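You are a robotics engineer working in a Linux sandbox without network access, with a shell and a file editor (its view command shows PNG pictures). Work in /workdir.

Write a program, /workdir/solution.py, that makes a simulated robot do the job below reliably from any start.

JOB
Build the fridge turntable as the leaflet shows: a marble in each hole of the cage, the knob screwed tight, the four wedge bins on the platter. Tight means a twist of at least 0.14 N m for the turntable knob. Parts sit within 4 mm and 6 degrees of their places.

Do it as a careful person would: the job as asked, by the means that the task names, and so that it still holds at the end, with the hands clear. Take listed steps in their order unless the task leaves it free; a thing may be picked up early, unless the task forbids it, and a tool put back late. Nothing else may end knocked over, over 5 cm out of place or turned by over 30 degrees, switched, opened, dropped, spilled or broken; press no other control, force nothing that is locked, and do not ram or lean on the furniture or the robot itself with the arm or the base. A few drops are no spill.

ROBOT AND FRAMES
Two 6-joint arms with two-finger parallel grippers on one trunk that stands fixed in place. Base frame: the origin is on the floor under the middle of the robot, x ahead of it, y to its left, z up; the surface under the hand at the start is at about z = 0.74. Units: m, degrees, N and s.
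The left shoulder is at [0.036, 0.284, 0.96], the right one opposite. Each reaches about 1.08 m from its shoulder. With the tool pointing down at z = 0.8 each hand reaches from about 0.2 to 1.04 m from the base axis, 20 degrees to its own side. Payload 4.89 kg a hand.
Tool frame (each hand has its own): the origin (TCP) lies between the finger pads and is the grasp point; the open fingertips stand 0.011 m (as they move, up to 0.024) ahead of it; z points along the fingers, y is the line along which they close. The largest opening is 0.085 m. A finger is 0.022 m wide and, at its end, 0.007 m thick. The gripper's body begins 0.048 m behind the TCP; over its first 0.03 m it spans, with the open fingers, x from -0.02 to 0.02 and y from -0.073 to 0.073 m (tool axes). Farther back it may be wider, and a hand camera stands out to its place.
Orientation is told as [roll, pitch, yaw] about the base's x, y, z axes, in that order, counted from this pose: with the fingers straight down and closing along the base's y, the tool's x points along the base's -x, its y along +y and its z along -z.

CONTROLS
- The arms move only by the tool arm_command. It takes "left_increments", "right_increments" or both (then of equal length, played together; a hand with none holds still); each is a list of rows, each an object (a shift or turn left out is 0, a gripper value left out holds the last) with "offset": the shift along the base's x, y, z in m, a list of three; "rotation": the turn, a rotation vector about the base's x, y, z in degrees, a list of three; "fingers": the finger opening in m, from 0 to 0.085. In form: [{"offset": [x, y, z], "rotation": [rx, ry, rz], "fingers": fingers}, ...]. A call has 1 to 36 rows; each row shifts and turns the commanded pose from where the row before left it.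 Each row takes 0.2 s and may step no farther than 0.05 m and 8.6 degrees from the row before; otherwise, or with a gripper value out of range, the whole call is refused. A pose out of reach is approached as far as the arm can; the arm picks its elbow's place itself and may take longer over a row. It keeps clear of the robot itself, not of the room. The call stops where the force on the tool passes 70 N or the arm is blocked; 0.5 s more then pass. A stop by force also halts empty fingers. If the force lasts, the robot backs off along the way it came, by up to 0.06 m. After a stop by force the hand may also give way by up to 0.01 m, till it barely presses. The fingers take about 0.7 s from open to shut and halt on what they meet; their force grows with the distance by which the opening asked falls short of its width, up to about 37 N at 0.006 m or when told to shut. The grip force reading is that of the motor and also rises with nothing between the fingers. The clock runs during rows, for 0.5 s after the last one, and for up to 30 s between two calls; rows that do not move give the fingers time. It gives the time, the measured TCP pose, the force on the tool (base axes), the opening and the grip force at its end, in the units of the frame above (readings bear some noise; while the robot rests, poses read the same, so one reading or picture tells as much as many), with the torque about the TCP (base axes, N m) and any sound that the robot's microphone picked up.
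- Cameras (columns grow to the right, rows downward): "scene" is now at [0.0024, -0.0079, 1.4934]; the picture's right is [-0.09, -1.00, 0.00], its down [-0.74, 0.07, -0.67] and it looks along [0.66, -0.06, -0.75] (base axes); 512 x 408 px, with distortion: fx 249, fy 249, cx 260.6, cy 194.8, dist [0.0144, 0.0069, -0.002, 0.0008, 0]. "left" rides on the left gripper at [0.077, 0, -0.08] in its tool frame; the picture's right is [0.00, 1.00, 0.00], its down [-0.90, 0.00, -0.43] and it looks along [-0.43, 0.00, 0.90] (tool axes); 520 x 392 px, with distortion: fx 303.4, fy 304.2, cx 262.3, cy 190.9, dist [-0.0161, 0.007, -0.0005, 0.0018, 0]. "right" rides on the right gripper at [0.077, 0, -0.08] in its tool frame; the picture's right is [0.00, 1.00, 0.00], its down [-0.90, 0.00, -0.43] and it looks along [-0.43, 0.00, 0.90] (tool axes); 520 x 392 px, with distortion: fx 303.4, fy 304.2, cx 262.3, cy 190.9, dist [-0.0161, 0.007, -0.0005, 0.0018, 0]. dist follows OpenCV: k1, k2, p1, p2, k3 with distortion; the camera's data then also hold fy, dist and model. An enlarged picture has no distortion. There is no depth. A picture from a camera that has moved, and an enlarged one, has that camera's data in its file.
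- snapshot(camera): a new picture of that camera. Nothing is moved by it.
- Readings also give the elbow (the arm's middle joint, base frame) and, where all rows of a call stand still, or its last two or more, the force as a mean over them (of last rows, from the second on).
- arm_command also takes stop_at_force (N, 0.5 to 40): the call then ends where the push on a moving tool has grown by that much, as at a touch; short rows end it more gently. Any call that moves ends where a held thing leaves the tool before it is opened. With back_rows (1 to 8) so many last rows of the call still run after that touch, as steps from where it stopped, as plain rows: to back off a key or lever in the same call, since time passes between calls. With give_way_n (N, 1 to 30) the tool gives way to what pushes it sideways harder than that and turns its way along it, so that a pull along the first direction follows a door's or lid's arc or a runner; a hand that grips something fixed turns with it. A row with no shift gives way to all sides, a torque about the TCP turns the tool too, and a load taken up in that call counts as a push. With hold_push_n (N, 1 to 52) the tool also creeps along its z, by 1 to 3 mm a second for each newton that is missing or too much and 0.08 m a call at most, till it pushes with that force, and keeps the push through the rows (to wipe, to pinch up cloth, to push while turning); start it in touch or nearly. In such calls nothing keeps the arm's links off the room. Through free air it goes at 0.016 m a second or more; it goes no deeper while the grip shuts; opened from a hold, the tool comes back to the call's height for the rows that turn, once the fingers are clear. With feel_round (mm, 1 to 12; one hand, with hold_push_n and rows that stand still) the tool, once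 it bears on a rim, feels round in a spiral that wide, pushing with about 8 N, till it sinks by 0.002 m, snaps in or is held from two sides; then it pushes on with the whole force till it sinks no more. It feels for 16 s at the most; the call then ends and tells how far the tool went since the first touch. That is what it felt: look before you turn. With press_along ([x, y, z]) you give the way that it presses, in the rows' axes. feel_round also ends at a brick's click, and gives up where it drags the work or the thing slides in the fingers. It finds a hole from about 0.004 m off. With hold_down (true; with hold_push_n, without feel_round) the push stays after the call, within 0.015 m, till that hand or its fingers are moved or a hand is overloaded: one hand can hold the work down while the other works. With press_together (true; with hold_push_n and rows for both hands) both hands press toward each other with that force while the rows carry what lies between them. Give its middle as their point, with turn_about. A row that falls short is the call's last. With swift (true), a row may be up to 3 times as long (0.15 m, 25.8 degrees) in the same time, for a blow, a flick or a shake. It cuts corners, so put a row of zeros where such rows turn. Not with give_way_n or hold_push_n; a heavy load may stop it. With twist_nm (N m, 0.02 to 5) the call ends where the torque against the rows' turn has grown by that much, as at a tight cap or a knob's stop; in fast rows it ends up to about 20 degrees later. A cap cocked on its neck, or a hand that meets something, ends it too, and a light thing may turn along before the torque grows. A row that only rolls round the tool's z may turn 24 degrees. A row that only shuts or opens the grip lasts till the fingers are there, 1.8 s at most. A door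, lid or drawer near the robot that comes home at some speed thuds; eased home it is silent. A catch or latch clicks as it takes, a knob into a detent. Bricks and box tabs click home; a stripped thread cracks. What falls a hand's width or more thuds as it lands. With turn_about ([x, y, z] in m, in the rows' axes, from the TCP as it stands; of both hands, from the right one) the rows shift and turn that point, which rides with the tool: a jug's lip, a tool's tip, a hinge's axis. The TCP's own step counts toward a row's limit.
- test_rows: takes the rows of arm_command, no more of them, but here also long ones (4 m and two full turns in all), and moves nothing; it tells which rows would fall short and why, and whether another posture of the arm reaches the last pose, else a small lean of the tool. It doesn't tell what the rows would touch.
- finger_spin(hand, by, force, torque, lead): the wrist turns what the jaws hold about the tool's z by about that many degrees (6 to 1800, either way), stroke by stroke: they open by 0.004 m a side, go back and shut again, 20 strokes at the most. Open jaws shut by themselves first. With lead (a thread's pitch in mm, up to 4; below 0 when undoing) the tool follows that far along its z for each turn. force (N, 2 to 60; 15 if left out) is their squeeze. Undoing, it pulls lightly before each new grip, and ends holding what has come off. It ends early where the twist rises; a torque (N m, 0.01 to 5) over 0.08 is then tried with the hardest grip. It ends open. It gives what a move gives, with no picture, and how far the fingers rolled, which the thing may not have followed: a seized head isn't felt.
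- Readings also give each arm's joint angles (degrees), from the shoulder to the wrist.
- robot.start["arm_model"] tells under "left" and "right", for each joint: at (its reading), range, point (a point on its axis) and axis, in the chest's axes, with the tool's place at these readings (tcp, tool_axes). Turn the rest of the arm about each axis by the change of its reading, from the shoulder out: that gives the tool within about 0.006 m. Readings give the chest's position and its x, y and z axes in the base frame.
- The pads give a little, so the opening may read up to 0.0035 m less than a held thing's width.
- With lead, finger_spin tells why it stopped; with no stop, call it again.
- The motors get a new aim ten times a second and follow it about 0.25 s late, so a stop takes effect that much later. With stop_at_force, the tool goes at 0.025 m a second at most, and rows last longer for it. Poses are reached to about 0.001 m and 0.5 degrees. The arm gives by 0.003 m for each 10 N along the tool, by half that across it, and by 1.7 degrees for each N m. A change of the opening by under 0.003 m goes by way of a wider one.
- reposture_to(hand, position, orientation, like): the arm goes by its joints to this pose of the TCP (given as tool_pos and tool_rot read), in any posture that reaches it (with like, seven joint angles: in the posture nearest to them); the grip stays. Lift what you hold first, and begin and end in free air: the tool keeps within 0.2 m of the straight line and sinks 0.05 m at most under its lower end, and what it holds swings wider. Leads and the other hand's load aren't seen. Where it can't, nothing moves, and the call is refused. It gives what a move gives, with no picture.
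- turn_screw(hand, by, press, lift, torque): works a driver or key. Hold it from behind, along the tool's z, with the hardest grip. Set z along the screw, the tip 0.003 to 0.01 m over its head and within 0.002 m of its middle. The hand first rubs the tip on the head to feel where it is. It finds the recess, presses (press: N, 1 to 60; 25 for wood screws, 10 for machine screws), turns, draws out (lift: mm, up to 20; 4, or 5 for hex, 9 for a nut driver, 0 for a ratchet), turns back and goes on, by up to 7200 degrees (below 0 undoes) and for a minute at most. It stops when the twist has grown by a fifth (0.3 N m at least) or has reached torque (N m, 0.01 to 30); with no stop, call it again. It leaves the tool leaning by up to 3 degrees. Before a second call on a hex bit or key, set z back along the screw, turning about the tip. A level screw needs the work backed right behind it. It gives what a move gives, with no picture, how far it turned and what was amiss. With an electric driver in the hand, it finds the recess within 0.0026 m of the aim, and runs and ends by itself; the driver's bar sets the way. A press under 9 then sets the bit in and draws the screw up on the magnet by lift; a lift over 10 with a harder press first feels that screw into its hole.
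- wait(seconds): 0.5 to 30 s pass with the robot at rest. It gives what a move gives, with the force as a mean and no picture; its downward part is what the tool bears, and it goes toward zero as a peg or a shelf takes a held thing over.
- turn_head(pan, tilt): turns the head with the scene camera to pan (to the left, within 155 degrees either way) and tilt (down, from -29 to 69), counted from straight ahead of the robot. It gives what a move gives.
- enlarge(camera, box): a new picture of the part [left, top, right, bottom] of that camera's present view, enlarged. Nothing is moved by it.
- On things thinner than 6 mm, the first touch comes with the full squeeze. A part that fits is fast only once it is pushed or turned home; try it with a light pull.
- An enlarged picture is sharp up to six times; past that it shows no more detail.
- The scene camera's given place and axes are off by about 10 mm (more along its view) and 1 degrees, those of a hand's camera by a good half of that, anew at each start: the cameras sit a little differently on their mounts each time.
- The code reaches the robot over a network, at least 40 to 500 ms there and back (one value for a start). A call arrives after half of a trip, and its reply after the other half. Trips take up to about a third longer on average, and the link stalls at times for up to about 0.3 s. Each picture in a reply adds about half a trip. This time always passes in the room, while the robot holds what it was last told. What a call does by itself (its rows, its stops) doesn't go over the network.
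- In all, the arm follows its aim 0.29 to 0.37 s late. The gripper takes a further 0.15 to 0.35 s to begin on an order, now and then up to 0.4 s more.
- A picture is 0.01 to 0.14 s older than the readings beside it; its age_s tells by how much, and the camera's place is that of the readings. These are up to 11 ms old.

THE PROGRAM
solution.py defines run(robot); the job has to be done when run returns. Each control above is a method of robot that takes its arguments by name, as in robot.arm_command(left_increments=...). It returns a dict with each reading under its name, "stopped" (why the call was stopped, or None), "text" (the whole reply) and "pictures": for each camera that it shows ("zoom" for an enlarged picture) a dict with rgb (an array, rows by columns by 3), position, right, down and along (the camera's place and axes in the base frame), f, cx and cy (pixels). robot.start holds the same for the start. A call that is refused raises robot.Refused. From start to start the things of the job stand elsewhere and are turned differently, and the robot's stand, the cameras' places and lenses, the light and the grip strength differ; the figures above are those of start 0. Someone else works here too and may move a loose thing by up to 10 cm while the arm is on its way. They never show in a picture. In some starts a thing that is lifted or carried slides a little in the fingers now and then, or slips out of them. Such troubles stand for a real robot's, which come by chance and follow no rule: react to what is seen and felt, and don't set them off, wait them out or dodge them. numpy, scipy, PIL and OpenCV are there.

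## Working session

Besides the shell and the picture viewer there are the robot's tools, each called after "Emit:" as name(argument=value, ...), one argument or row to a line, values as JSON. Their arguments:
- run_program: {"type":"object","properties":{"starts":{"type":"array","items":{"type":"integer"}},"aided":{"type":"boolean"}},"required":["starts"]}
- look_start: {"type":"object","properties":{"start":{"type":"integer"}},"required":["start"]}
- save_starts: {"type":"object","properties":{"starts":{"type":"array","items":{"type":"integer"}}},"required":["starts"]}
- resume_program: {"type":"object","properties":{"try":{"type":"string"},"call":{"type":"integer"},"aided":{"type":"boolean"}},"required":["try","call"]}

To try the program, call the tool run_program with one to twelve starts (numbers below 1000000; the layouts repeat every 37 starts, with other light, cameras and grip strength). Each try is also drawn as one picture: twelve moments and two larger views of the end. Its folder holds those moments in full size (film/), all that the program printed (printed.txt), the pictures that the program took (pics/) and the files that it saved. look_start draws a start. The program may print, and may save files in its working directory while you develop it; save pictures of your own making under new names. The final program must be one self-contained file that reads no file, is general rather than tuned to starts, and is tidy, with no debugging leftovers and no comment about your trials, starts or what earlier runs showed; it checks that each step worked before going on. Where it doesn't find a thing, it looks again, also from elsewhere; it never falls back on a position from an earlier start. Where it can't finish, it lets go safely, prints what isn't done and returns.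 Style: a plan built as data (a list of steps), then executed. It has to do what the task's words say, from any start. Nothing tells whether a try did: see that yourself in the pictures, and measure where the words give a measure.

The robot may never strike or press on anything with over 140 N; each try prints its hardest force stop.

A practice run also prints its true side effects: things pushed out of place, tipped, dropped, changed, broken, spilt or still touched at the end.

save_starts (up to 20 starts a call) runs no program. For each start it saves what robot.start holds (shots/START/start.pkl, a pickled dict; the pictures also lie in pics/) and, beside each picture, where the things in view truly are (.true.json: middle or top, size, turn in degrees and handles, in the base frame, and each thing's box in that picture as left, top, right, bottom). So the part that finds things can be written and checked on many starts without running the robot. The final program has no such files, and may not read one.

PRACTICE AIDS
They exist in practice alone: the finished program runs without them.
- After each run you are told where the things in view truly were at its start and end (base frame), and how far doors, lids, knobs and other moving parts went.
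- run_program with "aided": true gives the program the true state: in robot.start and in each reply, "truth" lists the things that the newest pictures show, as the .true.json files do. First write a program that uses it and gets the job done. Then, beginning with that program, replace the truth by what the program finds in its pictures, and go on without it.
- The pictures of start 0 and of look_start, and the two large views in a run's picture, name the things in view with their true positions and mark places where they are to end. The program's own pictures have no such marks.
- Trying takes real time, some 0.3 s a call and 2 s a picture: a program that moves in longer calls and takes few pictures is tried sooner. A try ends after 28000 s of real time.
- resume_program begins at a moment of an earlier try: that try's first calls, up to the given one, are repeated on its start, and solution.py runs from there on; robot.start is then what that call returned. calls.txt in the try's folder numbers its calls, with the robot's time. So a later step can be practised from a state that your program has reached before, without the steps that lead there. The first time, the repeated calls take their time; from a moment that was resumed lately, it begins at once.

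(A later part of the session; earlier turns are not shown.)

```bash
cd /workdir && cat src/10_head.py src/20_kinds.py src/30_arm.py
```

```text
"""Builds the marble turntable: cage, eight marbles, platter, spacer, knob, four wedge bins.

The head camera finds the parts roughly. The hand cameras, calibrated on the cage, measure them on
the table and again in the fingers. Every step is checked by sight and touch and redone if it failed.
Lengths are in metres, angles in degrees, poses are 4 x 4 matrices in the base frame.
"""
import itertools
from dataclasses import dataclass
from functools import cached_property, lru_cache

import cv2
import numpy as np
from scipy import ndimage
from scipy.optimize import least_squares
from scipy.spatial import ConvexHull
from scipy.spatial.transform import Rotation


class Setback(Exception):
    """An attempt went wrong in a way that another attempt may mend."""


class Lost(Setback):
    """The carried part has left the fingers."""


# ---------------------------------------------------------------------------------- geometry

def shift(x=0.0, y=0.0, z=0.0):
    pose = np.eye(4)
    pose[:3, 3] = x, y, z
    return pose


def turn(x=0.0, y=0.0, z=0.0):
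    pose = np.eye(4)
    pose[:3, :3] = cv2.Rodrigues(np.radians([float(x), float(y), float(z)]))[0]
    return pose


def apply(pose, points):
    return np.asarray(points) @ pose[:3, :3].T + pose[:3, 3]


def unit(v):
    return v / np.maximum(np.linalg.norm(v, axis=-1, keepdims=True), 1e-12)


def wrap(angle, period=360.0):
    return (angle + period / 2) % period - period / 2


def bearing(v):
    return np.degrees(np.arctan2(v[1], v[0]))


def apart(a, b):
    """Level distance between two points."""
    return float(np.hypot(a[0] - b[0], a[1] - b[1]))


def swing(a, b):
    """The shortest rotation vector that takes direction a to direction b."""
    axis = np.cross(a, b)
    return unit(axis) * np.degrees(np.arctan2(np.linalg.norm(axis), np.dot(a, b)))


def tilt_of(pose):
    return float(np.degrees(np.arccos(np.clip(pose[2, 2], -1, 1))))


def arc(radius, z=0.0, count=48, start=0.0, end=360.0):
    angles = np.radians(np.linspace(start, end, count + 1))
    return np.c_[radius * np.cos(angles), radius * np.sin(angles), np.full(count + 1, z)]


UP = np.array([0.0, 0.0, 1.0])
FINGERS_DOWN = np.diag([-1.0, 1.0, -1.0, 1.0])
inverse = np.linalg.inv


def attitude(yaw, pitch=0.0):
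    """A tool orientation: pitched about its closing axis, then turned about the vertical."""
    return turn(z=yaw) @ turn(y=pitch) @ FINGERS_DOWN


# ---------------------------------------------------------------------------------- the parts
# A part's frame lies on its underside, on the turntable's axis; a marble's in its middle.

MARBLE_RADIUS = 0.010
HOLES = arc(0.058, count=8)[:8]
POST_TOP = 0.103
THREAD, THREAD_PITCH_MM = 0.010, 1.5
BIN_RADIUS, BIN_INSET, BIN_WALL, BIN_HEIGHT = 0.105, 0.00375, 0.003, 0.0545
SEAT = {"cage": 0.010, "marble": 0.020, "platter": 0.030, "spacer": 0.080, "knob": 0.093, "bin": 0.034}
# The side from which an edge shows, as outward and upward parts.
TOP, NEAR_SIDE, FAR_SIDE, ANY_SIDE = (0, 1), (1, 0), (-1, 0.15), (0, 0)


def edge(curve, facing=TOP):
    """Rows of point, direction and the side from which it shows, along a counterclockwise curve."""
    along = unit(np.diff(curve, axis=0))
    normal = facing[0] * np.cross(along, UP) + facing[1] * UP
    return np.stack([(curve[1:] + curve[:-1]) / 2, along, normal], axis=1)


def ring(radius, z, count=48, facing=TOP, centre=(0.0, 0.0, 0.0)):
    return edge(arc(radius / np.cos(np.pi / count), z, count) + centre, facing)


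def lobes(z):
    """The outline of the knob's head."""
    return arc(0.01755 + 0.0005 * np.cos(np.linspace(0, 24 * np.pi, 97)), z, 96)


def border(corners, count):
    sides = [np.linspace(a, b, count, endpoint=False) for a, b in zip(corners, np.roll(corners, -1, axis=0))]
    return np.vstack(sides + [corners[0]])


def wedge(inset, radius, corner, z):
    """A bin's outline: a quarter disc with its point cut off."""
    start = np.degrees(np.arcsin(inset / radius))
    bow = arc(radius, z, 30, start, 90 - start)
    a, b = (inset, corner, z), (corner, inset, z)
    return np.vstack([bow, np.linspace(bow[-1], a, 17)[1:], np.linspace(a, b, 7)[1:],
                      np.linspace(b, bow[0], 17)[1:]])


def oblong(depth, width):
    return np.array([(1, -1, 0), (1, 1, 0), (-1, 1, 0), (-1, -1, 0)]) * (depth / 2, width / 2, 0)


def prism(outline, top):
    return np.vstack([outline, outline * (1, 1, 0) + top * UP])


def drum(radius, top, bottom=0.0):
    return prism(arc(radius, bottom, 20)[:-1], top)


@dataclass(eq=False)
class Kind:
    colour: str
    footprint: np.ndarray
    levels: tuple           # heights at which it fills its footprint
    solids: list            # corner points of convex pieces
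    edges: list = ()
    period: float = 0.0     # the turn after which it looks the same; 0 if it is round
    width: float = 0.0      # between the pads when it is held
    count: int = 1

    @cached_property
    def planes(self):
        return [np.unique(ConvexHull(solid).equations.round(6), axis=0) for solid in self.solids]

    @cached_property
    def corners(self):
        return np.vstack(self.solids)

    @cached_property
    def edge_rows(self):
        return np.vstack(self.edges)

    @cached_property
    def middle(self):
        return (self.solids[0].min(axis=0) + self.solids[0].max(axis=0)) / 2

    @cached_property
    def size(self):
        return float(np.linalg.norm(self.solids[0] - self.middle, axis=1).max())


BIN_OUTLINE = wedge(BIN_INSET, BIN_RADIUS, 0.0247, 0.0)
BIN_UPRIGHTS = np.array([(BIN_OUTLINE[corner] + z * UP, UP, edge(BIN_OUTLINE, NEAR_SIDE)[corner - back, 2])
                         for corner in (0, 30, 46, 52) for back in (0, 1) for z in np.linspace(0.006, 0.049, 6)])
RIBS = [edge(apply(turn(z=yaw), np.linspace((0.022, y, 0.012), (0.102, y, 0.012), 15)))
        for yaw in (0, 90, 180, 270) for y in (-0.0015, 0.0015)]
KINDS = {
    "leaflet": Kind("grey", oblong(0.193, 0.42), (0.0,),
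                    [np.vstack([oblong(0.193, 0.42), oblong(0.004, 0.42) + 0.265 * UP])], period=180),
    "board": Kind("brown", oblong(0.084, 0.156), (0.009,), [prism(oblong(0.084, 0.156), 0.009)],
                  [edge(border(oblong(0.084, 0.156) + 0.009 * UP, 20))]
                  + [ring(0.007, 0.009, 12, centre=(x, y, 0))
                     for x in (-0.02, 0.02) for y in (-0.054, -0.018, 0.018, 0.054)], period=180),
    "base": Kind("grey", arc(0.085), (0.002, 0.014), [drum(0.086, 0.014), drum(0.008, POST_TOP)],
                 [ring(0.0848, 0.014, 80), ring(0.0808, 0.014, 80)]),
    "cage": Kind("orange", arc(0.076), (0.0, 0.007), [drum(0.077, 0.007), drum(0.017, 0.018)],
                 [ring(0.076, 0.007, 64), ring(0.017, 0.018, 32)]
                 + [ring(0.0111, 0.007, 20, centre=hole) for hole in HOLES],
                 period=45, width=0.034),
    "marble": Kind("blue", arc(MARBLE_RADIUS), (0.006, 0.014), [drum(0.010, 0.010, -0.010)],
                   [ring(0.0099, 0.0, 60)], width=0.020, count=8),
    "platter": Kind("grey", arc(0.110), (0.003, 0.020), [drum(0.111, 0.020), drum(0.016, 0.050)],
                    [ring(0.110, 0.020, 90), ring(0.107, 0.020, 90), ring(0.107, 0.004, 24, FAR_SIDE),
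                     ring(0.016, 0.050, 40), ring(0.007, 0.050, 16)] + RIBS, period=90, width=0.031),
    "spacer": Kind("black", arc(0.014), (0.001, 0.012), [drum(0.014, 0.012)],
                   [ring(0.014, 0.0118, 60, FAR_SIDE), ring(0.014, 0.0002, 60, NEAR_SIDE)], width=0.028),
    "knob": Kind("teal", arc(0.018), (0.015, 0.029), [drum(0.018, 0.030, 0.015), drum(0.011, 0.015)],
                 [edge(lobes(0.029), FAR_SIDE), edge(lobes(0.0155), NEAR_SIDE)], period=30, width=0.036),
    "bin": Kind("green", BIN_OUTLINE, (0.003, BIN_HEIGHT), [prism(BIN_OUTLINE[::2], BIN_HEIGHT)],
                [edge(BIN_OUTLINE + BIN_HEIGHT * UP, ANY_SIDE), edge(BIN_OUTLINE, NEAR_SIDE), BIN_UPRIGHTS,
                 edge(wedge(BIN_INSET + BIN_WALL, BIN_RADIUS - BIN_WALL, 0.0285, BIN_HEIGHT))],
                period=360, width=0.004, count=4),
}


@dataclass(eq=False)
class Thing:
    kind: str
    pose: np.ndarray
    fitted: bool = False    # it is part of the turntable by now

    @property
    def origin(self):
        return self.pose[:3, 3]

    @property
    def middle(self):
        return apply(self.pose, KINDS[self.kind].middle)

    def edges_seen(self, eye, screens=()):
        """Its edge rows that the other things leave in sight."""
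        rows = KINDS[self.kind].edge_rows
        if self.kind == "marble":
            rows = apply(turn(*swing(UP, unit(apply(inverse(self.pose), eye)))), rows)
        screens = [other for other in screens if other.distance(self.middle) > 0]
        return rows[~hidden(eye, apply(self.pose, rows[:, 0]), screens)]

    def distance(self, points):
        """From each point to this thing; below 0 inside it."""
        local = apply(inverse(self.pose), points)
        return np.min([(local @ planes[:, :3].T + planes[:, 3]).max(axis=-1)
                       for planes in KINDS[self.kind].planes], axis=0)


def clearance(points, things, enough=0.03):
    """The least distance from the points to the things, up to `enough`."""
    least = enough
    for thing in things:
        corners = apply(thing.pose, KINDS[thing.kind].corners)
        near = ((points > corners.min(axis=0) - enough) & (points < corners.max(axis=0) + enough)).all(axis=1)
        if near.any():
            least = min(least, thing.distance(points[near]).min())
    return least


def hidden(eye, points, things):
    """For each point, whether one of the things stands between it and the eye."""
    rays = points[:, None] + np.geomspace(0.003, 0.4, 50)[:, None] * unit(eye - points)[:, None]
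    return np.any([np.zeros(len(points))] + [thing.distance(rays).min(axis=1) < 0 for thing in things], axis=0)


# ---------------------------------------------------------------------------------- the hands

WIDE_OPEN = 0.085
PAD_HALF_WIDTH = 0.011


def fingertip(opening):
    """How far the fingertips stand ahead of the TCP."""
    return 0.0243 - 0.057 + np.sqrt(0.057 ** 2 - (opening / 2 - 0.005) ** 2)


def hand_boxes(opening):
    """The hand as boxes (x, y and z ranges in the tool frame), the fingers' first."""
    half, tip = opening / 2, fingertip(opening)
    finger = [(PAD_HALF_WIDTH, (half, half + 0.007), (tip - 0.006, tip)),
              (PAD_HALF_WIDTH, (half, half + 0.014), (tip - 0.040, tip - 0.006)),
              (0.015, (half, half + 0.030), (tip - 0.062, tip - 0.040)),
              (0.020, (0.0, 0.050 + 0.55 * half), (-0.055, tip - 0.062)),
              (0.020, (0.0, 0.064 + 0.22 * half), (-0.085, -0.055))]
    boxes = [((-x, x), tuple(sorted((side * y[0], side * y[1]))), z)
             for x, y, z in finger for side in (-1, 1)]
    return boxes + [((-0.04, 0.04), (-0.04, 0.04), (-0.30, -0.085)),
                    ((0.04, 0.105), (-0.025, 0.025), (-0.125, -0.07)),
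                    ((-0.056, -0.03), (-0.02, 0.02), (-0.122, -0.08))]


@lru_cache(maxsize=None)
def hand_points(opening):
    """Points on the hand's surface, densest at the fingertips."""
    points = []
    for box in hand_boxes(opening):
        spacing = 0.006 if box[2][1] > 0 else 0.012 if box[2][1] > -0.06 else 0.022
        grid = np.array(list(itertools.product(
            *(np.linspace(a, b, int(np.ceil((b - a) / spacing)) + 1) for a, b in box))))
        points.append(grid[np.isclose(grid[:, :, None], np.array(box)).any(axis=(1, 2))])
    return np.vstack(points)


class Arm:
    """One arm: what it can reach, its moves and what it holds."""

    def __init__(self, robot, name):
        self.robot, self.name = robot, name
        self.reading = robot.start
        self.aim = self.pose
        self.load = None
        self.mount_error = None
        model = robot.start["arm_model"][name]
        chest = np.array(robot.start["chest position"])
        point, axis = np.array(model["point"]) + chest, np.array(model["axis"])
        tcp = np.array(model["tcp"]) + chest
        self.root = point[0]
        self.side = np.sign(self.root[1])
        self.sideways = (point[5] - point[0]) @ axis[1]
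        self.wrist_link = np.linalg.norm(np.cross(point[6] - point[5], axis[6]))
        self.tool_length = abs((tcp - point[5]) @ axis[6])
        self.stretch = sum(np.linalg.norm(np.cross(point[b] - point[a], axis[1]))
                           for a, b in ((1, 3), (3, 4)))
        self.camera = inverse(self.pose) @ camera_pose(robot.start["pictures"][name])
        self.home = shift(0.44, 0.58 * self.side, 1.08) @ attitude(20 * self.side)

    @property
    def pose(self):
        pose = shift(*self.reading[self.name + "_tool_pos"])
        angles = self.reading[self.name + "_tool_rot"]
        pose[:3, :3] = Rotation.from_euler("xyz", angles, degrees=True).as_matrix()
        return pose @ FINGERS_DOWN

    @property
    def opening(self):
        return float(np.clip(round(self.reading[self.name + "_width"], 3), 0.0, WIDE_OPEN))

    @property
    def held(self):
        """The load where it is now; `load` itself is told in the tool frame."""
        return Thing(self.load.kind, self.pose @ self.load.pose)

    def heading(self, point):
        """The bearing of the arm's plane when the wrist stands over this point."""
        distance = max(apart(point, self.root), 0.2)
        return bearing(point[:2] - self.root[:2]) - np.degrees(np.arcsin(self.sideways / distance))

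    def posture(self, pose):
        """The distance from shoulder to wrist, and the last joint's angle, at this tool pose."""
        along, ahead = pose[:3, 2], -pose[:3, 0]
        wrist = pose[:3, 3] - self.tool_length * along
        normal = turn(z=self.heading(wrist))[:3, 1]
        link = unit(np.cross(along, normal))
        span = np.linalg.norm(np.cross(wrist - self.wrist_link * link - self.root, normal))
        return span, np.degrees(np.arctan2(np.cross(ahead, link) @ along, link @ ahead))

    def reaches(self, pose, spare=1.0):
        span, roll = self.posture(pose)
        return 0.2 < span < self.stretch - 0.008 - 0.010 * spare and abs(roll) < 164 - 6 * spare

    def line(self, start, goal):
        """A straight path as a function of 0..1 that keeps the wrist in range, and its whole turn."""
        ends = []
        for pose in (start, goal):
            lean = swing(-UP, pose[:3, 2])
            yaw = bearing(-(turn(*-lean) @ pose)[:3, 0])
            near = self.heading(pose[:3, 3]) + self.posture(pose)[1]
            ends.append(np.r_[pose[:3, 3], lean, near + wrap(yaw - near)])

        def at(share):
            v = ends[0] + share * (ends[1] - ends[0])
            return shift(*v[:3]) @ turn(*v[3:6]) @ attitude(v[6])

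        change = ends[1] - ends[0]
        return at, np.linalg.norm(change[3:6]) + abs(change[6])

    def command(self, rows, **options):
        self.reading = self.robot.arm_command(**{self.name + "_increments": rows}, **options)
        return self.reading["stopped"]

    def move(self, *goals, step=0.04, touch=None, fingers=None):
        """Goes through the goals on straight lines. Tells whether a push of `touch` N ended it."""
        poses = [self.aim]
        for goal in goals:
            at, angle = self.line(poses[-1], goal)
            need = max(np.linalg.norm(goal[:3, 3] - poses[-1][:3, 3]) / step, angle / 8.0)
            if need > 1e-3:
                count = int(np.ceil(need))
                pace = np.ones(count) if touch else np.r_[0.4, np.ones(count), 0.5, 0.15]
                poses += [at(share) for share in np.cumsum(pace) / pace.sum()]
        options = {"stop_at_force": touch} if touch else {}
        for first in range(0, len(poses) - 1, 36):
            part = poses[first:first + 37]
            rows = [{"offset": (b[:3, 3] - a[:3, 3]).tolist(),
                     "rotation": Rotation.from_matrix(b[:3, :3] @ a[:3, :3].T).as_rotvec(True).tolist()}
                    for a, b in zip(part, part[1:])]
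            if fingers is not None and abs(fingers - self.opening) > 0.003:
                rows[0]["fingers"] = fingers
            stopped = self.command(rows, **options)
            error = self.pose - part[-1]
            off = max(np.linalg.norm(error[:3, 3]), 0.12 * np.abs(error[:3, :3]).max())
            self.aim = self.pose if stopped or off > 0.0016 else part[-1]
            self.check_load()
            if touch and stopped:
                return True
            if stopped or off > 0.01:
                raise Setback(f"the {self.name} arm did not get there: {stopped or 'it fell short'}")
        return False

    def settle(self, goal, tolerance=0.0006):
        """Goes to a pose nearby and trims off what the joints' play leaves."""
        self.move(goal, step=0.015)
        for _ in range(4):
            error = goal[:3, 3] - self.pose[:3, 3]
            if np.linalg.norm(error[:2]) < tolerance:
                break
            self.move(shift(*0.7 * error) @ self.aim)

    def rise(self, height, step=0.015):
        self.move(shift(z=height) @ self.aim, step=step)

    def lower(self, depth, step=0.0015, touch=4.0):
        """Goes down by `depth` at most. Tells whether it came to bear on something."""
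        return self.move(shift(z=-depth) @ self.aim, step=step, touch=touch)

    def feel_round(self):
        """Presses down lightly and feels round for the hole."""
        self.command([{}] * 3, hold_push_n=5, feel_round=3, press_along=[0, 0, -1])
        self.aim = self.pose
        self.check_load()
        self.rise(0.002)

    def grip(self, opening):
        self.load = None
        self.command([{"fingers": float(opening)}])

    def rest(self, seconds=0.5):
        self.reading = self.robot.wait(seconds=seconds)
        self.check_load()

    def check_load(self):
        if self.load and self.opening < KINDS[self.load.kind].width * 0.4:
            kind, self.load = self.load.kind, None
            raise Lost(f"the {kind} slipped out of the {self.name} hand")
```

```bash
cd /workdir && cat src/40_vision.py
```

```text
# ---------------------------------------------------------------------------------- seeing

MAP_CELL = 0.002
MAP_CORNER = np.array([0.2, -0.9])
MAP_SIZE = (550, 900)
FINEST_PIXEL = 0.00027


def camera_pose(picture):
    pose = shift(*picture["position"])
    u, _, v = np.linalg.svd(np.array([picture["right"], picture["down"], picture["along"]]).T)
    pose[:3, :3] = u @ v
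    return pose


def nudge(six):
    return shift(*six[:3]) @ turn(*six[3:6])


class View:
    """A picture, freed of distortion, with its camera. Colours are told against the table's."""

    def __init__(self, picture, mount_error=None, table_tone=None):
        self.lens = np.array([[picture["f"], 0, picture["cx"]],
                              [0, picture.get("fy", picture["f"]), picture["cy"]], [0, 0, 1.0]])
        self.rgb = np.ascontiguousarray(picture["rgb"]).astype(np.float32)
        self.size = self.rgb.shape[1::-1]
        if np.any(picture.get("dist", 0)):
            maps = cv2.initUndistortRectifyMap(self.lens, np.array(picture["dist"], float), None,
                                               self.lens, self.size, cv2.CV_32FC1)
            self.rgb = cv2.remap(self.rgb, *maps, cv2.INTER_LINEAR, borderMode=cv2.BORDER_REPLICATE)
        self.told_pose = camera_pose(picture)
        self.pose = self.told_pose if mount_error is None else self.told_pose @ nudge(mount_error)
        self.table_tone = table_tone
        self.clear = np.zeros(self.rgb.shape[:2], np.uint8)
        self.clear[3:-3, 3:-3] = 1

    @property
    def eye(self):
        return self.pose[:3, 3]

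    def project(self, points):
        local = (points - self.eye) @ self.pose[:3, :3] @ self.lens.T
        return local[..., :2] / np.maximum(local[..., 2:], 0.005)

    def cast(self, pixels, z):
        rays = np.c_[pixels, np.ones(len(pixels))] @ inverse(self.lens).T @ self.pose[:3, :3].T
        return self.eye + rays * (z - self.eye[2]) / rays[:, 2:]

    def hide(self, corners):
        """Marks what lies behind this convex body as not seen."""
        cv2.fillConvexPoly(self.clear, cv2.convexHull(self.project(corners).round().astype(np.int32)), 0)

    @staticmethod
    def sample(image, pixels):
        """The image at an array (rows by columns by 2) of pixels; 0 outside."""
        return cv2.remap(image.astype(np.float32, copy=False), pixels.astype(np.float32), None, cv2.INTER_LINEAR)

    def sees(self, points):
        return self.sample(self.clear, self.project(points)[None])[0] > 0.99

    def from_above(self, image, z):
        """The image laid on the level plane at height z, in the map's cells (rows are y)."""
        plane = np.array([[MAP_CELL, 0, 0], [0, MAP_CELL, 0], np.r_[MAP_CORNER, z] - self.eye]).T
        to_pixels = self.lens @ self.pose[:3, :3].T @ plane
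        laid = cv2.warpPerspective(image.astype(np.float32), to_pixels, MAP_SIZE,
                                   flags=cv2.INTER_LINEAR | cv2.WARP_INVERSE_MAP)
        rows, columns = np.ogrid[:MAP_SIZE[1], :MAP_SIZE[0]]
        laid[to_pixels[2, 0] * columns + to_pixels[2, 1] * rows + to_pixels[2, 2] <= 0] = 0
        return laid

    @cached_property
    def tone(self):
        """Logarithms of red to green, blue to green and brightness."""
        rgb = cv2.GaussianBlur(self.rgb, (0, 0), 0.7) + 8
        return np.log(np.dstack([rgb[..., 0] / rgb[..., 1], rgb[..., 2] / rgb[..., 1], rgb.mean(axis=2)]))

    @cached_property
    def colours(self):
        red, blue, light = np.moveaxis(self.tone - self.table_tone, 2, 0)
        return {"table": (np.abs(red) < 0.07) & (np.abs(blue) < 0.09) & (light > -0.6),
                "brown": (red - blue > 0.085) & (red < 0.24),
                "orange": (red > 0.24) & (blue < -0.12),
                "grey": (blue - red > 0.18) & (blue > 0.11) & (red > -0.28) & (light > -1.1),
                "black": (light < 0.85 * (blue - red - 1)) & (red > -0.28) & (red < 0.1) & (blue > -0.02)
                & (blue < 0.45),
                "blue": (blue > 0.42) & (blue > -0.55 * red) & (red < -0.2),
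                "teal": (red < -0.62) & (blue > 0.15) & (blue < -0.5 * red),
                "green": (red < -0.24) & (red > -0.8) & (blue < 0.19)}

    def colour_share(self, thing):
        """How much of a thing's body shows in the thing's colour."""
        kind = KINDS[thing.kind]
        body = np.vstack([kind.middle + share * (kind.solids[0] - kind.middle) for share in (0.3, 0.55, 0.8)])
        return self.sample(self.colours[kind.colour], self.project(apply(thing.pose, body))[None]).mean()

    @cached_property
    def slopes(self):
        smooth = cv2.GaussianBlur(self.rgb, (0, 0), 0.9)
        return [cv2.Sobel(smooth, cv2.CV_32F, *order) / 8 for order in ((1, 0), (0, 1))]

    @cached_property
    def grain(self):
        """Each pixel's edge direction as a doubled angle; its length nears 1 on a clear edge."""
        gx, gy = self.slopes
        xx, yy, xy = (gx * gx).sum(axis=2), (gy * gy).sum(axis=2), (gx * gy).sum(axis=2)
        return np.dstack([xx - yy, 2 * xy]) / (xx + yy + 50)[..., None]


@lru_cache(maxsize=None)
def stencil(name, yaw):
    """Weights that reward a part's colour just inside its footprint and punish it just outside."""
    kind = KINDS[name]
    band = 3 if kind.size < 0.03 else 5
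    outline = apply(turn(z=yaw), kind.footprint - kind.middle)[:, :2] / MAP_CELL
    half = int(np.abs(outline).max()) + band + 2
    cells = np.dstack(np.mgrid[-half:half + 1, -half:half + 1][::-1])
    planes = ConvexHull(outline).equations
    outside = (cells @ planes[:, :2].T + planes[:, 2]).max(axis=2)
    inner, outer = (outside <= 0) & (outside > -band), (outside > 1) & (outside < band + 1)
    return (inner / inner.sum() - outer / outer.sum()).astype(np.float32) / 2


def spot(views, name, floor, within=1.0, least=0.5):
    """Finds things of one kind that stand at the height `floor`, by colour and footprint; best first."""
    kind = KINDS[name]
    votes, voters = 0.0, 0.0
    for view in views:
        heights = [floor + level for level in kind.levels]
        filled = np.min([view.from_above(view.colours[kind.colour], z) for z in heights], axis=0)
        seen = np.min([view.from_above(view.clear, z) for z in heights], axis=0) * within
        votes, voters = votes + (2 * filled - 1) * seen, voters + seen
    evidence = (votes / np.maximum(voters, 1)).astype(np.float32)
    x, y, width, height = cv2.boundingRect((evidence > 0).astype(np.uint8))
    if not width:
        return []
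    left, top = max(x - 12, 0), max(y - 12, 0)
    evidence = evidence[top:y + height + 12, left:x + width + 12]
    yaws = {"bin": range(0, 360, 8), "board": range(0, 180, 5), "leaflet": range(-30, 31, 2)}.get(name, [0])
    scores = np.array([cv2.filter2D(evidence, -1, stencil(name, yaw), borderType=cv2.BORDER_CONSTANT)
                       for yaw in yaws])
    best = scores.max(axis=0)
    things = []
    while best.max() > least and len(things) < 30:
        row, column = np.unravel_index(best.argmax(), best.shape)
        middle = MAP_CORNER + MAP_CELL * np.array([left + column, top + row])
        pose = (shift(*middle, floor - kind.corners[:, 2].min()) @ turn(z=yaws[scores[:, row, column].argmax()])
                @ shift(*-kind.middle[:2]))
        things.append(Thing(name, pose))
        cv2.circle(best, (int(column), int(row)), int(1.15 * kind.size / MAP_CELL), -1.0, -1)
    return things


def shown_edges(view, rows, pose):
    """The edge points that face the camera, each with a second point a little along the edge."""
    points, along, facing = np.moveaxis(rows, 1, 0)
    eye = apply(inverse(pose), view.eye)
    shown = (unit(eye - points) * facing).sum(axis=1) >= 0.08 * facing.any(axis=1)
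    return points[shown], points[shown] + 1e-4 * along[shown]


def drawn_edges(view, poses, edges):
    """The edge points' pixels and normals in the picture, for one pose or an array of them."""
    here, there = (view.project(points @ np.swapaxes(poses[..., :3, :3], -1, -2) + poses[..., None, :3, 3])
                   for points in edges)
    return here, unit(there - here)[..., ::-1] * (1, -1)


def match_edges(view, rows, pose, reach):
    """Pairs model points with picture edges up to `reach` pixels off. Also gives the share paired."""
    edges = shown_edges(view, rows, pose)
    pixels, normals = drawn_edges(view, pose, edges)
    offsets = np.arange(-reach - 0.1, reach + 0.15, 0.1)
    pixels = pixels[:, None] + offsets[:, None] * normals[:, None]
    gx, gy = (view.sample(slope, pixels) for slope in view.slopes)
    strength = np.linalg.norm(gx * normals[:, None, :1] + gy * normals[:, None, 1:], axis=2)
    strength = ndimage.gaussian_filter1d(strength, 5, axis=1, mode="nearest")
    peak = strength.argmax(axis=1)
    seen = view.sample(view.clear, pixels).min(axis=1) > 0.99
    good = seen & (peak > 0) & (peak < len(offsets) - 1) & (strength.max(axis=1) > 3.5)
    return edges[0][good], pixels[good, peak[good]], normals[good], good.sum() / max(seen.sum(), 15)


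def edge_misses(view, pose, match):
    points, pixels, normals, _ = match
    return ((view.project(apply(pose, points)) - pixels) * normals).sum(axis=1)


def fit(view, thing, spans, frame=None, rows=None):
    """Fits a thing's edges, or the given edge rows, to a picture. Gives its pose and the share found.

    `spans` tells how far it may lie from its pose so far: three shifts and three turns along the
    axes of `frame` (the base's axes at the thing's middle if left out).
    """
    guess, spans = thing.pose, np.array(spans, float)
    free = np.flatnonzero(spans)
    frame = shift(*thing.middle) if frame is None else frame
    rows = thing.edges_seen(view.eye) if rows is None else rows
    if len(shown_edges(view, rows, guess)[0]) < 12:
        return guess, 0.0
    in_frame = inverse(frame) @ guess

    def poses(shares):
        six = np.zeros((len(shares), 6))
        six[:, free] = shares * spans[free]
        moves = np.tile(np.eye(4), (len(six), 1, 1))
        moves[:, :3, :3] = Rotation.from_rotvec(six[:, 3:], degrees=True).as_matrix()
        moves[:, :3, 3] = six[:, :3]
        return frame @ moves @ in_frame

    def lattice(counts, blur):
        axes = [np.arange(-n, n + 1) * blur / r for n, r in zip(counts, reach)]
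        return np.array(list(itertools.product(*axes)))

    def polish(shares):
        for window in (3.0, 2.0, 2.0):
            match = match_edges(view, rows, poses(shares[None])[0], window)
            shares = least_squares(lambda s: np.r_[edge_misses(view, poses(s[None])[0], match), 0.5 * s],
                                   shares, loss="soft_l1", f_scale=0.5).x
        pose = poses(shares[None])[0]
        return pose, match_edges(view, rows, pose, 1.5)[3]

    edges = shown_edges(view, rows, guess)
    pixels, normals = drawn_edges(view, guess, edges)
    moved = drawn_edges(view, poses(0.1 * np.eye(len(free))), edges)[0] - pixels
    reach = 10 * np.abs((moved * normals).sum(axis=2)).max(axis=1) + 1e-6
    blur = 1.5
    while np.prod(2 * np.round(reach / blur) + 1) > 2500:
        blur *= 1.15
    tried = lattice(np.round(reach / blur), blur)
    while True:
        pixels, normals = drawn_edges(view, poses(tried), edges)
        grain = view.sample(cv2.GaussianBlur(view.grain * view.clear[..., None], (0, 0), 0.6 * blur), pixels)
        nx, ny = np.moveaxis(normals, 2, 0)
        scores = (grain[..., 0] * (nx * nx - ny * ny) + grain[..., 1] * 2 * nx * ny).sum(axis=1)
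        best = tried[np.argsort(-scores)[:8]]
        edges = shown_edges(view, rows, poses(best[:1])[0])
        if blur < 1.2:
            break
        blur *= 0.6
        tried = (best[:, None] + lattice((reach > blur).astype(int), blur)).reshape(-1, len(free))
    return max(polish(np.zeros(len(free))), polish(best[0]), key=lambda result: result[1])


def solve_mount(views, poses):
    """A camera's mounting error, from its views of the cage and the pose that each view suggests.

    Gives the error, the cage's true pose and the least share of its edges that a view bears out.
    """
    first = poses[0]
    yaw = bearing(first[:3, 0])
    poses = [pose @ turn(z=45 * round((yaw - bearing(pose[:3, 0])) / 45)) for pose in poses]

    def place(x):
        for view in views:
            view.pose = view.told_pose @ nudge(x)
        return shift(*x[6:9]) @ turn(z=x[9])

    def misses(x):
        cage = place(x)
        return np.concatenate([edge_misses(view, cage, match) for view, match in zip(views, matches)])

    x = np.r_[np.zeros(6), first[:3, 3], yaw]
    for _ in range(3):
        matches = [match_edges(view, KINDS["cage"].edge_rows, pose, 2.0) for view, pose in zip(views, poses)]
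        x = least_squares(misses, x, loss="soft_l1", f_scale=0.5, x_scale="jac").x
        poses = [place(x)] * len(views)
    return x[:6], poses[0], min(match[3] for match in matches)
```

```bash
cd /workdir && cat src/50_bench.py
```

```text
# ---------------------------------------------------------------------------------- the bench

NOMINAL_TABLE = 0.74
LOOSE_KINDS = ("base", "cage", "platter", "bin", "knob", "spacer", "marble")
CUBE = np.array(list(itertools.product((-1, 1), repeat=3)), float)
CALIBRATION_VIEWS = [(0, -25, 0.28), (75, 25, 0.28), (145, 0, 0.33), (0, 25, 0.30), (-75, 0, 0.28),
                     (-145, 20, 0.30)]


class Bench:
    """What the robot knows of the table, how it looks at it and how it gets about over it."""

    def __init__(self, robot):
        self.robot = robot
        self.arms = [Arm(robot, "left"), Arm(robot, "right")]
        self.table = NOMINAL_TABLE
        self.table_map = None
        self.table_tones = {}
        self.head_error = np.zeros(6)
        self.things = []

    def loose(self, name):
        return [thing for thing in self.things if thing.kind == name and not thing.fitted]

    def fitted(self, name):
        return [thing for thing in self.things if thing.kind == name and thing.fitted]

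    def assembly(self):
        return [thing for thing in self.things if thing.fitted]

    def without(self, *things):
        return [thing for thing in self.things if thing not in things]

    def other(self, arm):
        return self.arms[arm is self.arms[0]]

    # ---- pictures

    def view(self, arm, around=None):
        """A picture from a hand's camera: all of it, or enlarged around some points."""
        if around is None:
            picture = self.robot.snapshot(camera=arm.name)["pictures"][arm.name]
        else:
            whole = View(self.robot.start["pictures"][arm.name])
            whole.pose = arm.pose @ arm.camera
            picture = self.enlarged(arm.name, whole, around)
        view = View(picture, arm.mount_error, self.table_tones[arm.name])
        margin = 0.008 if arm.mount_error is None else 0.0007
        for box in hand_boxes(arm.opening)[:8]:
            view.hide(apply(arm.pose, np.array(list(itertools.product(*box))) + margin * CUBE))
        return view

    def enlarged(self, camera, whole, points):
        pixels = np.clip(whole.project(points), 0, whole.size)
        zoom = max(np.linalg.norm(points.mean(axis=0) - whole.eye) / whole.lens[0, 0] / FINEST_PIXEL, 1)
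        half = np.maximum(np.ptp(pixels, axis=0), np.array(whole.size) / zoom) / 2
        middle = np.clip((pixels.min(axis=0) + pixels.max(axis=0)) / 2, half, whole.size - half)
        box = [int(value) for value in np.r_[middle - half, middle + half]]
        return self.robot.enlarge(camera=camera, box=box)["pictures"]["zoom"]

    def close_up(self, arm, thing, margin=0.012):
        corners = apply(thing.pose, KINDS[thing.kind].solids[0])
        return self.view(arm, (corners[:, None] + margin * CUBE).reshape(-1, 3))

    def learn_table(self, whole):
        """Finds the table's outline, and its colour in each camera."""
        def commonest_tone(view, region):
            seen = region & (view.from_above(view.clear, self.table) > 0.99)
            tones = view.from_above(view.tone, self.table)[seen]
            tone = np.median(tones, axis=0)
            for radius in (0.15, 0.1, 0.06, 0.06):
                tone = np.median(tones[np.linalg.norm((tones - tone)[:, :2], axis=1) < radius], axis=0)
            return tone

        y, x = np.mgrid[:MAP_SIZE[1], :MAP_SIZE[0]] * MAP_CELL + MAP_CORNER[::-1, None, None]
        whole.table_tone = commonest_tone(whole, (x > 0.4) & (x < 0.9) & (np.abs(y) < 0.5))
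        wood = ndimage.binary_opening(whole.from_above(whole.colours["table"], self.table) > 0.5, iterations=3)
        labels = ndimage.label(wood)[0]
        top = (labels == np.bincount(labels[wood]).argmax()).astype(np.uint8)
        cv2.fillConvexPoly(top, cv2.convexHull(cv2.findNonZero(top)), 1)
        self.table_map = cv2.erode(top, np.ones((11, 11), np.uint8)) > 0
        self.table_tones["scene"] = whole.table_tone
        for arm in self.arms:
            self.table_tones[arm.name] = commonest_tone(View(self.robot.start["pictures"][arm.name]),
                                                        self.table_map)

    # ---- finding things

    def take_in(self, views):
        """Brings the list of loose things up to date from views that share one standpoint."""
        eye = views[0].eye

        def in_sight(thing, margin):
            kind = KINDS[thing.kind]
            rim = apply(thing.pose, kind.solids[0] + margin * unit(kind.solids[0] - kind.middle))
            return np.any([view.sees(rim) for view in views], axis=0).mean()

        for name in LOOSE_KINDS:
            wanted = KINDS[name].count - len(self.fitted(name))
            screens = [thing for thing in self.things if thing.fitted or thing.kind == "leaflet"]
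            found = [thing for thing in (spot(views, name, self.table, self.table_map) if wanted else [])
                     if in_sight(thing, 0.0) > 0.75 and not hidden(eye, thing.middle[None], screens)[0]][:wanted]
            for old in self.loose(name):
                replaced = len(found) == wanted or any(apart(old.middle, new.middle) < 0.03 for new in found)
                if replaced or (in_sight(old, 0.025) == 1 and not hidden(eye, old.middle[None], self.without(old))[0]):
                    self.things.remove(old)
            self.things += found

    def survey(self):
        """Looks the whole table over with the head camera, the arms out of the way."""
        for arm in self.arms:
            self.park(arm)
        whole = View(self.robot.snapshot(camera="scene")["pictures"]["scene"], self.head_error)
        if self.table_map is None:
            self.learn_table(whole)
        views = []
        for x, y in itertools.product((0.5, 0.88), (-0.46, 0.0, 0.46)):
            patch = oblong(0.5, 0.6) + (x, y, self.table)
            view = View(self.enlarged("scene", whole, patch), self.head_error, self.table_tones["scene"])
            for arm in self.arms:
                inward = turn(z=arm.heading(arm.pose[:3, 3]))[:3, 1] * arm.sideways
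                view.hide(np.vstack([arm.root + 0.09 * CUBE, arm.root + inward + 0.08 * CUBE]))
            views.append(view)
        for name, least in (("leaflet", 0.25), ("board", 0.45)):
            found = spot(views, name, self.table, self.table_map, least)[:1]
            if found:
                self.things = self.without(*self.loose(name)) + found
        self.take_in(views)
        return views[0]

    def align_head(self, view, pairs):
        """Corrects the head camera's mounting from pairs of where it saw a thing and where that truly is."""
        seen, true = (np.array(points) for points in zip(*pairs))
        pixels = view.project(seen)
        usual = np.array([0.01, 0.01, 0.015, 1.0, 1.0, 1.0])

        def misses(shares):
            view.pose = view.told_pose @ nudge(shares * usual)
            return np.r_[(view.project(true) - pixels).ravel(), shares]

        self.head_error = least_squares(misses, np.zeros(6), loss="soft_l1").x * usual

    def sweep(self, name):
        """Searches the table with the hand cameras until a loose thing of this kind turns up."""
        for x, y in itertools.product((0.9, 0.68, 0.45), (-0.45, -0.15, 0.15, 0.45)):
            point = np.array([x, y, self.table])
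            arm = self.nearest_arm(point)
            try:
                self.look_at(arm, point, 0.36)
            except Setback:
                continue
            self.take_in([self.view(arm)])
            if self.loose(name):
                return

    def find(self, name):
        """The loose things of a kind; searches anew where none is known."""
        if not self.loose(name):
            self.survey()
        if not self.loose(name):
            self.sweep(name)
        if not self.loose(name):
            raise Setback(f"no loose {name} is to be seen")
        return self.loose(name)

    def inspect(self, arm, thing):
        """Looks closely where a loose thing was, and gives the nearest of its kind, measured."""
        name = thing.kind
        for _ in range(3):
            expected = thing.middle
            self.look_at(arm, expected, 0.27 + max(KINDS[name].size - 0.07, 0) * 2)
            view = self.view(arm)
            self.things = self.without(thing)
            self.take_in([view])
            for board in self.loose("board"):
                if apart(board.middle, expected) < 0.13:
                    pose, share = fit(view, board, (0.015, 0.015, 0, 0, 0, 8))
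                    board.pose = pose if share > 0.6 else board.pose
            near = [other for other in self.loose(name) if apart(other.middle, expected) < 0.14]
            if not near:
                break
            thing = min(near, key=lambda other: apart(other.middle, expected))
            if apart(thing.middle, expected) < 0.035:
                if name == "marble":
                    self.triangulate(arm, thing)
                else:
                    self.measure(arm, thing)
                return thing
        raise Setback(f"the {name} is no longer where it was seen")

    def measure(self, arm, thing):
        """Makes the pose of a loose thing in view exact."""
        name = thing.kind
        spin = min(KINDS[name].period / 2, 45) if name != "bin" else 10
        depth = 0.02 if arm.mount_error is None else 0
        view = self.close_up(arm, thing)
        pose, share = fit(view, thing, (0.01, 0.01, depth, 0, 0, spin), rows=thing.edges_seen(view.eye, self.things))
        if share < 0.55:
            raise Setback(f"the {name} does not lie as expected")
        thing.pose = pose

    def triangulate(self, arm, marble):
        """Finds a marble in view from two sides, as it may lie on the table or on something else."""
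        sides = [arm.aim @ shift(y=y) for y in (0.07, -0.07)]
        aside = max(sides, key=lambda pose: clearance(apply(pose, hand_points(WIDE_OPEN)), self.things)
                    + arm.reaches(pose) - 0.01 * arm.posture(pose)[0])
        weights, middles = [], []
        for standpoint in (None, aside):
            if standpoint is not None:
                self.travel(arm, standpoint)
                arm.rest()
            view = self.close_up(arm, marble, 0.02)
            sight = unit(view.eye - marble.middle)
            marble.pose, share = fit(view, marble, (0.008, 0.008, 0.03, 0, 0, 0),
                                     shift(*marble.middle) @ turn(*swing(UP, sight)),
                                     marble.edges_seen(view.eye, self.things))
            if share < 0.5:
                raise Setback("the marble does not lie as expected")
            weights.append(np.eye(3) - 0.998 * np.outer(sight, sight))
            middles.append(weights[-1] @ marble.middle)
        x, y, z = np.linalg.solve(sum(weights), sum(middles))
        marble.pose = shift(x, y, max(z, self.table + MARBLE_RADIUS))

    def calibrate(self, arm, cage):
        """Finds how a hand camera sits on its mount by viewing the cage from all sides."""
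        views, poses = [], []
        for yaw, pitch, distance in CALIBRATION_VIEWS:
            try:
                self.look_at(arm, cage.middle, distance, yaw, pitch)
            except Setback:
                continue
            view = self.close_up(arm, cage, 0.02)
            for found in spot([view], "cage", cage.origin[2], least=0.25)[:1]:
                found.pose = fit(view, found, (0.006, 0.006, 0.02, 0, 0, 23))[0]
                pose, share = fit(view, found, (0.002, 0.002, 0.004, 2, 2, 2))
                if share > 0.7:
                    views.append(view)
                    poses.append(pose)
        if len(views) < 4:
            raise Setback("the cage was not seen from enough sides")
        error, pose, share = solve_mount(views, poses)
        if share < 0.7:
            raise Setback("the views of the cage do not agree")
        cage.pose = pose
        arm.mount_error = error
        arm.camera = arm.camera @ nudge(error)

    # ---- getting about

    def nearest_arm(self, point):
        """The arm that has it easiest; one that is already at work is slightly preferred."""
        return min(self.arms, key=lambda arm: apart(arm.root, point) + 0.03 * self.parked(arm))

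    @staticmethod
    def parked(arm):
        return np.linalg.norm(arm.pose[:3, 3] - arm.home[:3, 3]) < 0.02

    def park(self, arm):
        if not self.parked(arm):
            arm.move(*self.route(arm, arm.home))

    def route(self, arm, goal, opening=None):
        """Waypoints to a goal: up, across at the lowest height that clears everything, and down."""
        body = hand_points(max(arm.opening, opening or 0.0))
        if arm.load:
            body = np.vstack([body, apply(arm.load.pose, KINDS[arm.load.kind].corners)])
        for height in np.arange(BIN_HEIGHT + 0.012, 0.32, 0.012):
            ends = [shift(z=max(self.table + height - apply(pose, body)[:, 2].min(), 0)) @ pose
                    for pose in (arm.aim, goal)]
            at, angle = arm.line(*ends)
            count = int(max(apart(ends[0][:3, 3], ends[1][:3, 3]) / 0.012, angle / 8)) + 2
            path = [at(share) for share in np.linspace(0, 1, count)]
            gaps = [clearance(apply(pose, body), self.things) for pose in path]
            if min(gaps) > 0.011:
                return [*ends, goal]
        raise Setback(f"the {arm.name} arm has no clear way")

    def travel(self, arm, goal, opening=None):
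        self.park(self.other(arm))
        arm.move(*self.route(arm, goal, opening), step=0.025 if arm.load else 0.045, fingers=opening)

    def look_at(self, arm, point, distance, yaw=0, pitch=8):
        """Brings the hand camera to view a point, as nearly from the wished-for side as it can."""
        if arm.load:
            raise Setback(f"the {arm.name} hand is not free")
        sight = arm.camera[:3, :3] @ unit(np.array([0.0, -0.17, 1.0]))
        screens = [thing for thing in self.things if thing.distance(point) > 0.005]
        options = []
        for more_yaw, more_pitch in itertools.product(range(-90, 91, 30), (8, 0, -10, -20, -30, -40, -50)):
            pose = (shift(*point) @ attitude(arm.heading(point) + yaw + more_yaw, pitch + more_pitch)
                    @ shift(*(-distance * sight - arm.camera[:3, 3])))
            body = apply(pose, hand_points(WIDE_OPEN))
            if arm.reaches(pose) and body[:, 2].min() > self.table + 0.075 and clearance(body, self.things) > 0.025:
                blocked = hidden((pose @ arm.camera)[:3, 3], point[None], screens)[0]
                options.append((abs(more_yaw) / 50 + abs(more_pitch) / 10 + 10 * blocked, pose))
        if not options:
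            raise Setback(f"the {arm.name} camera cannot get a view")
        self.travel(arm, min(options, key=lambda option: option[0])[1], WIDE_OPEN)
        arm.rest()
```

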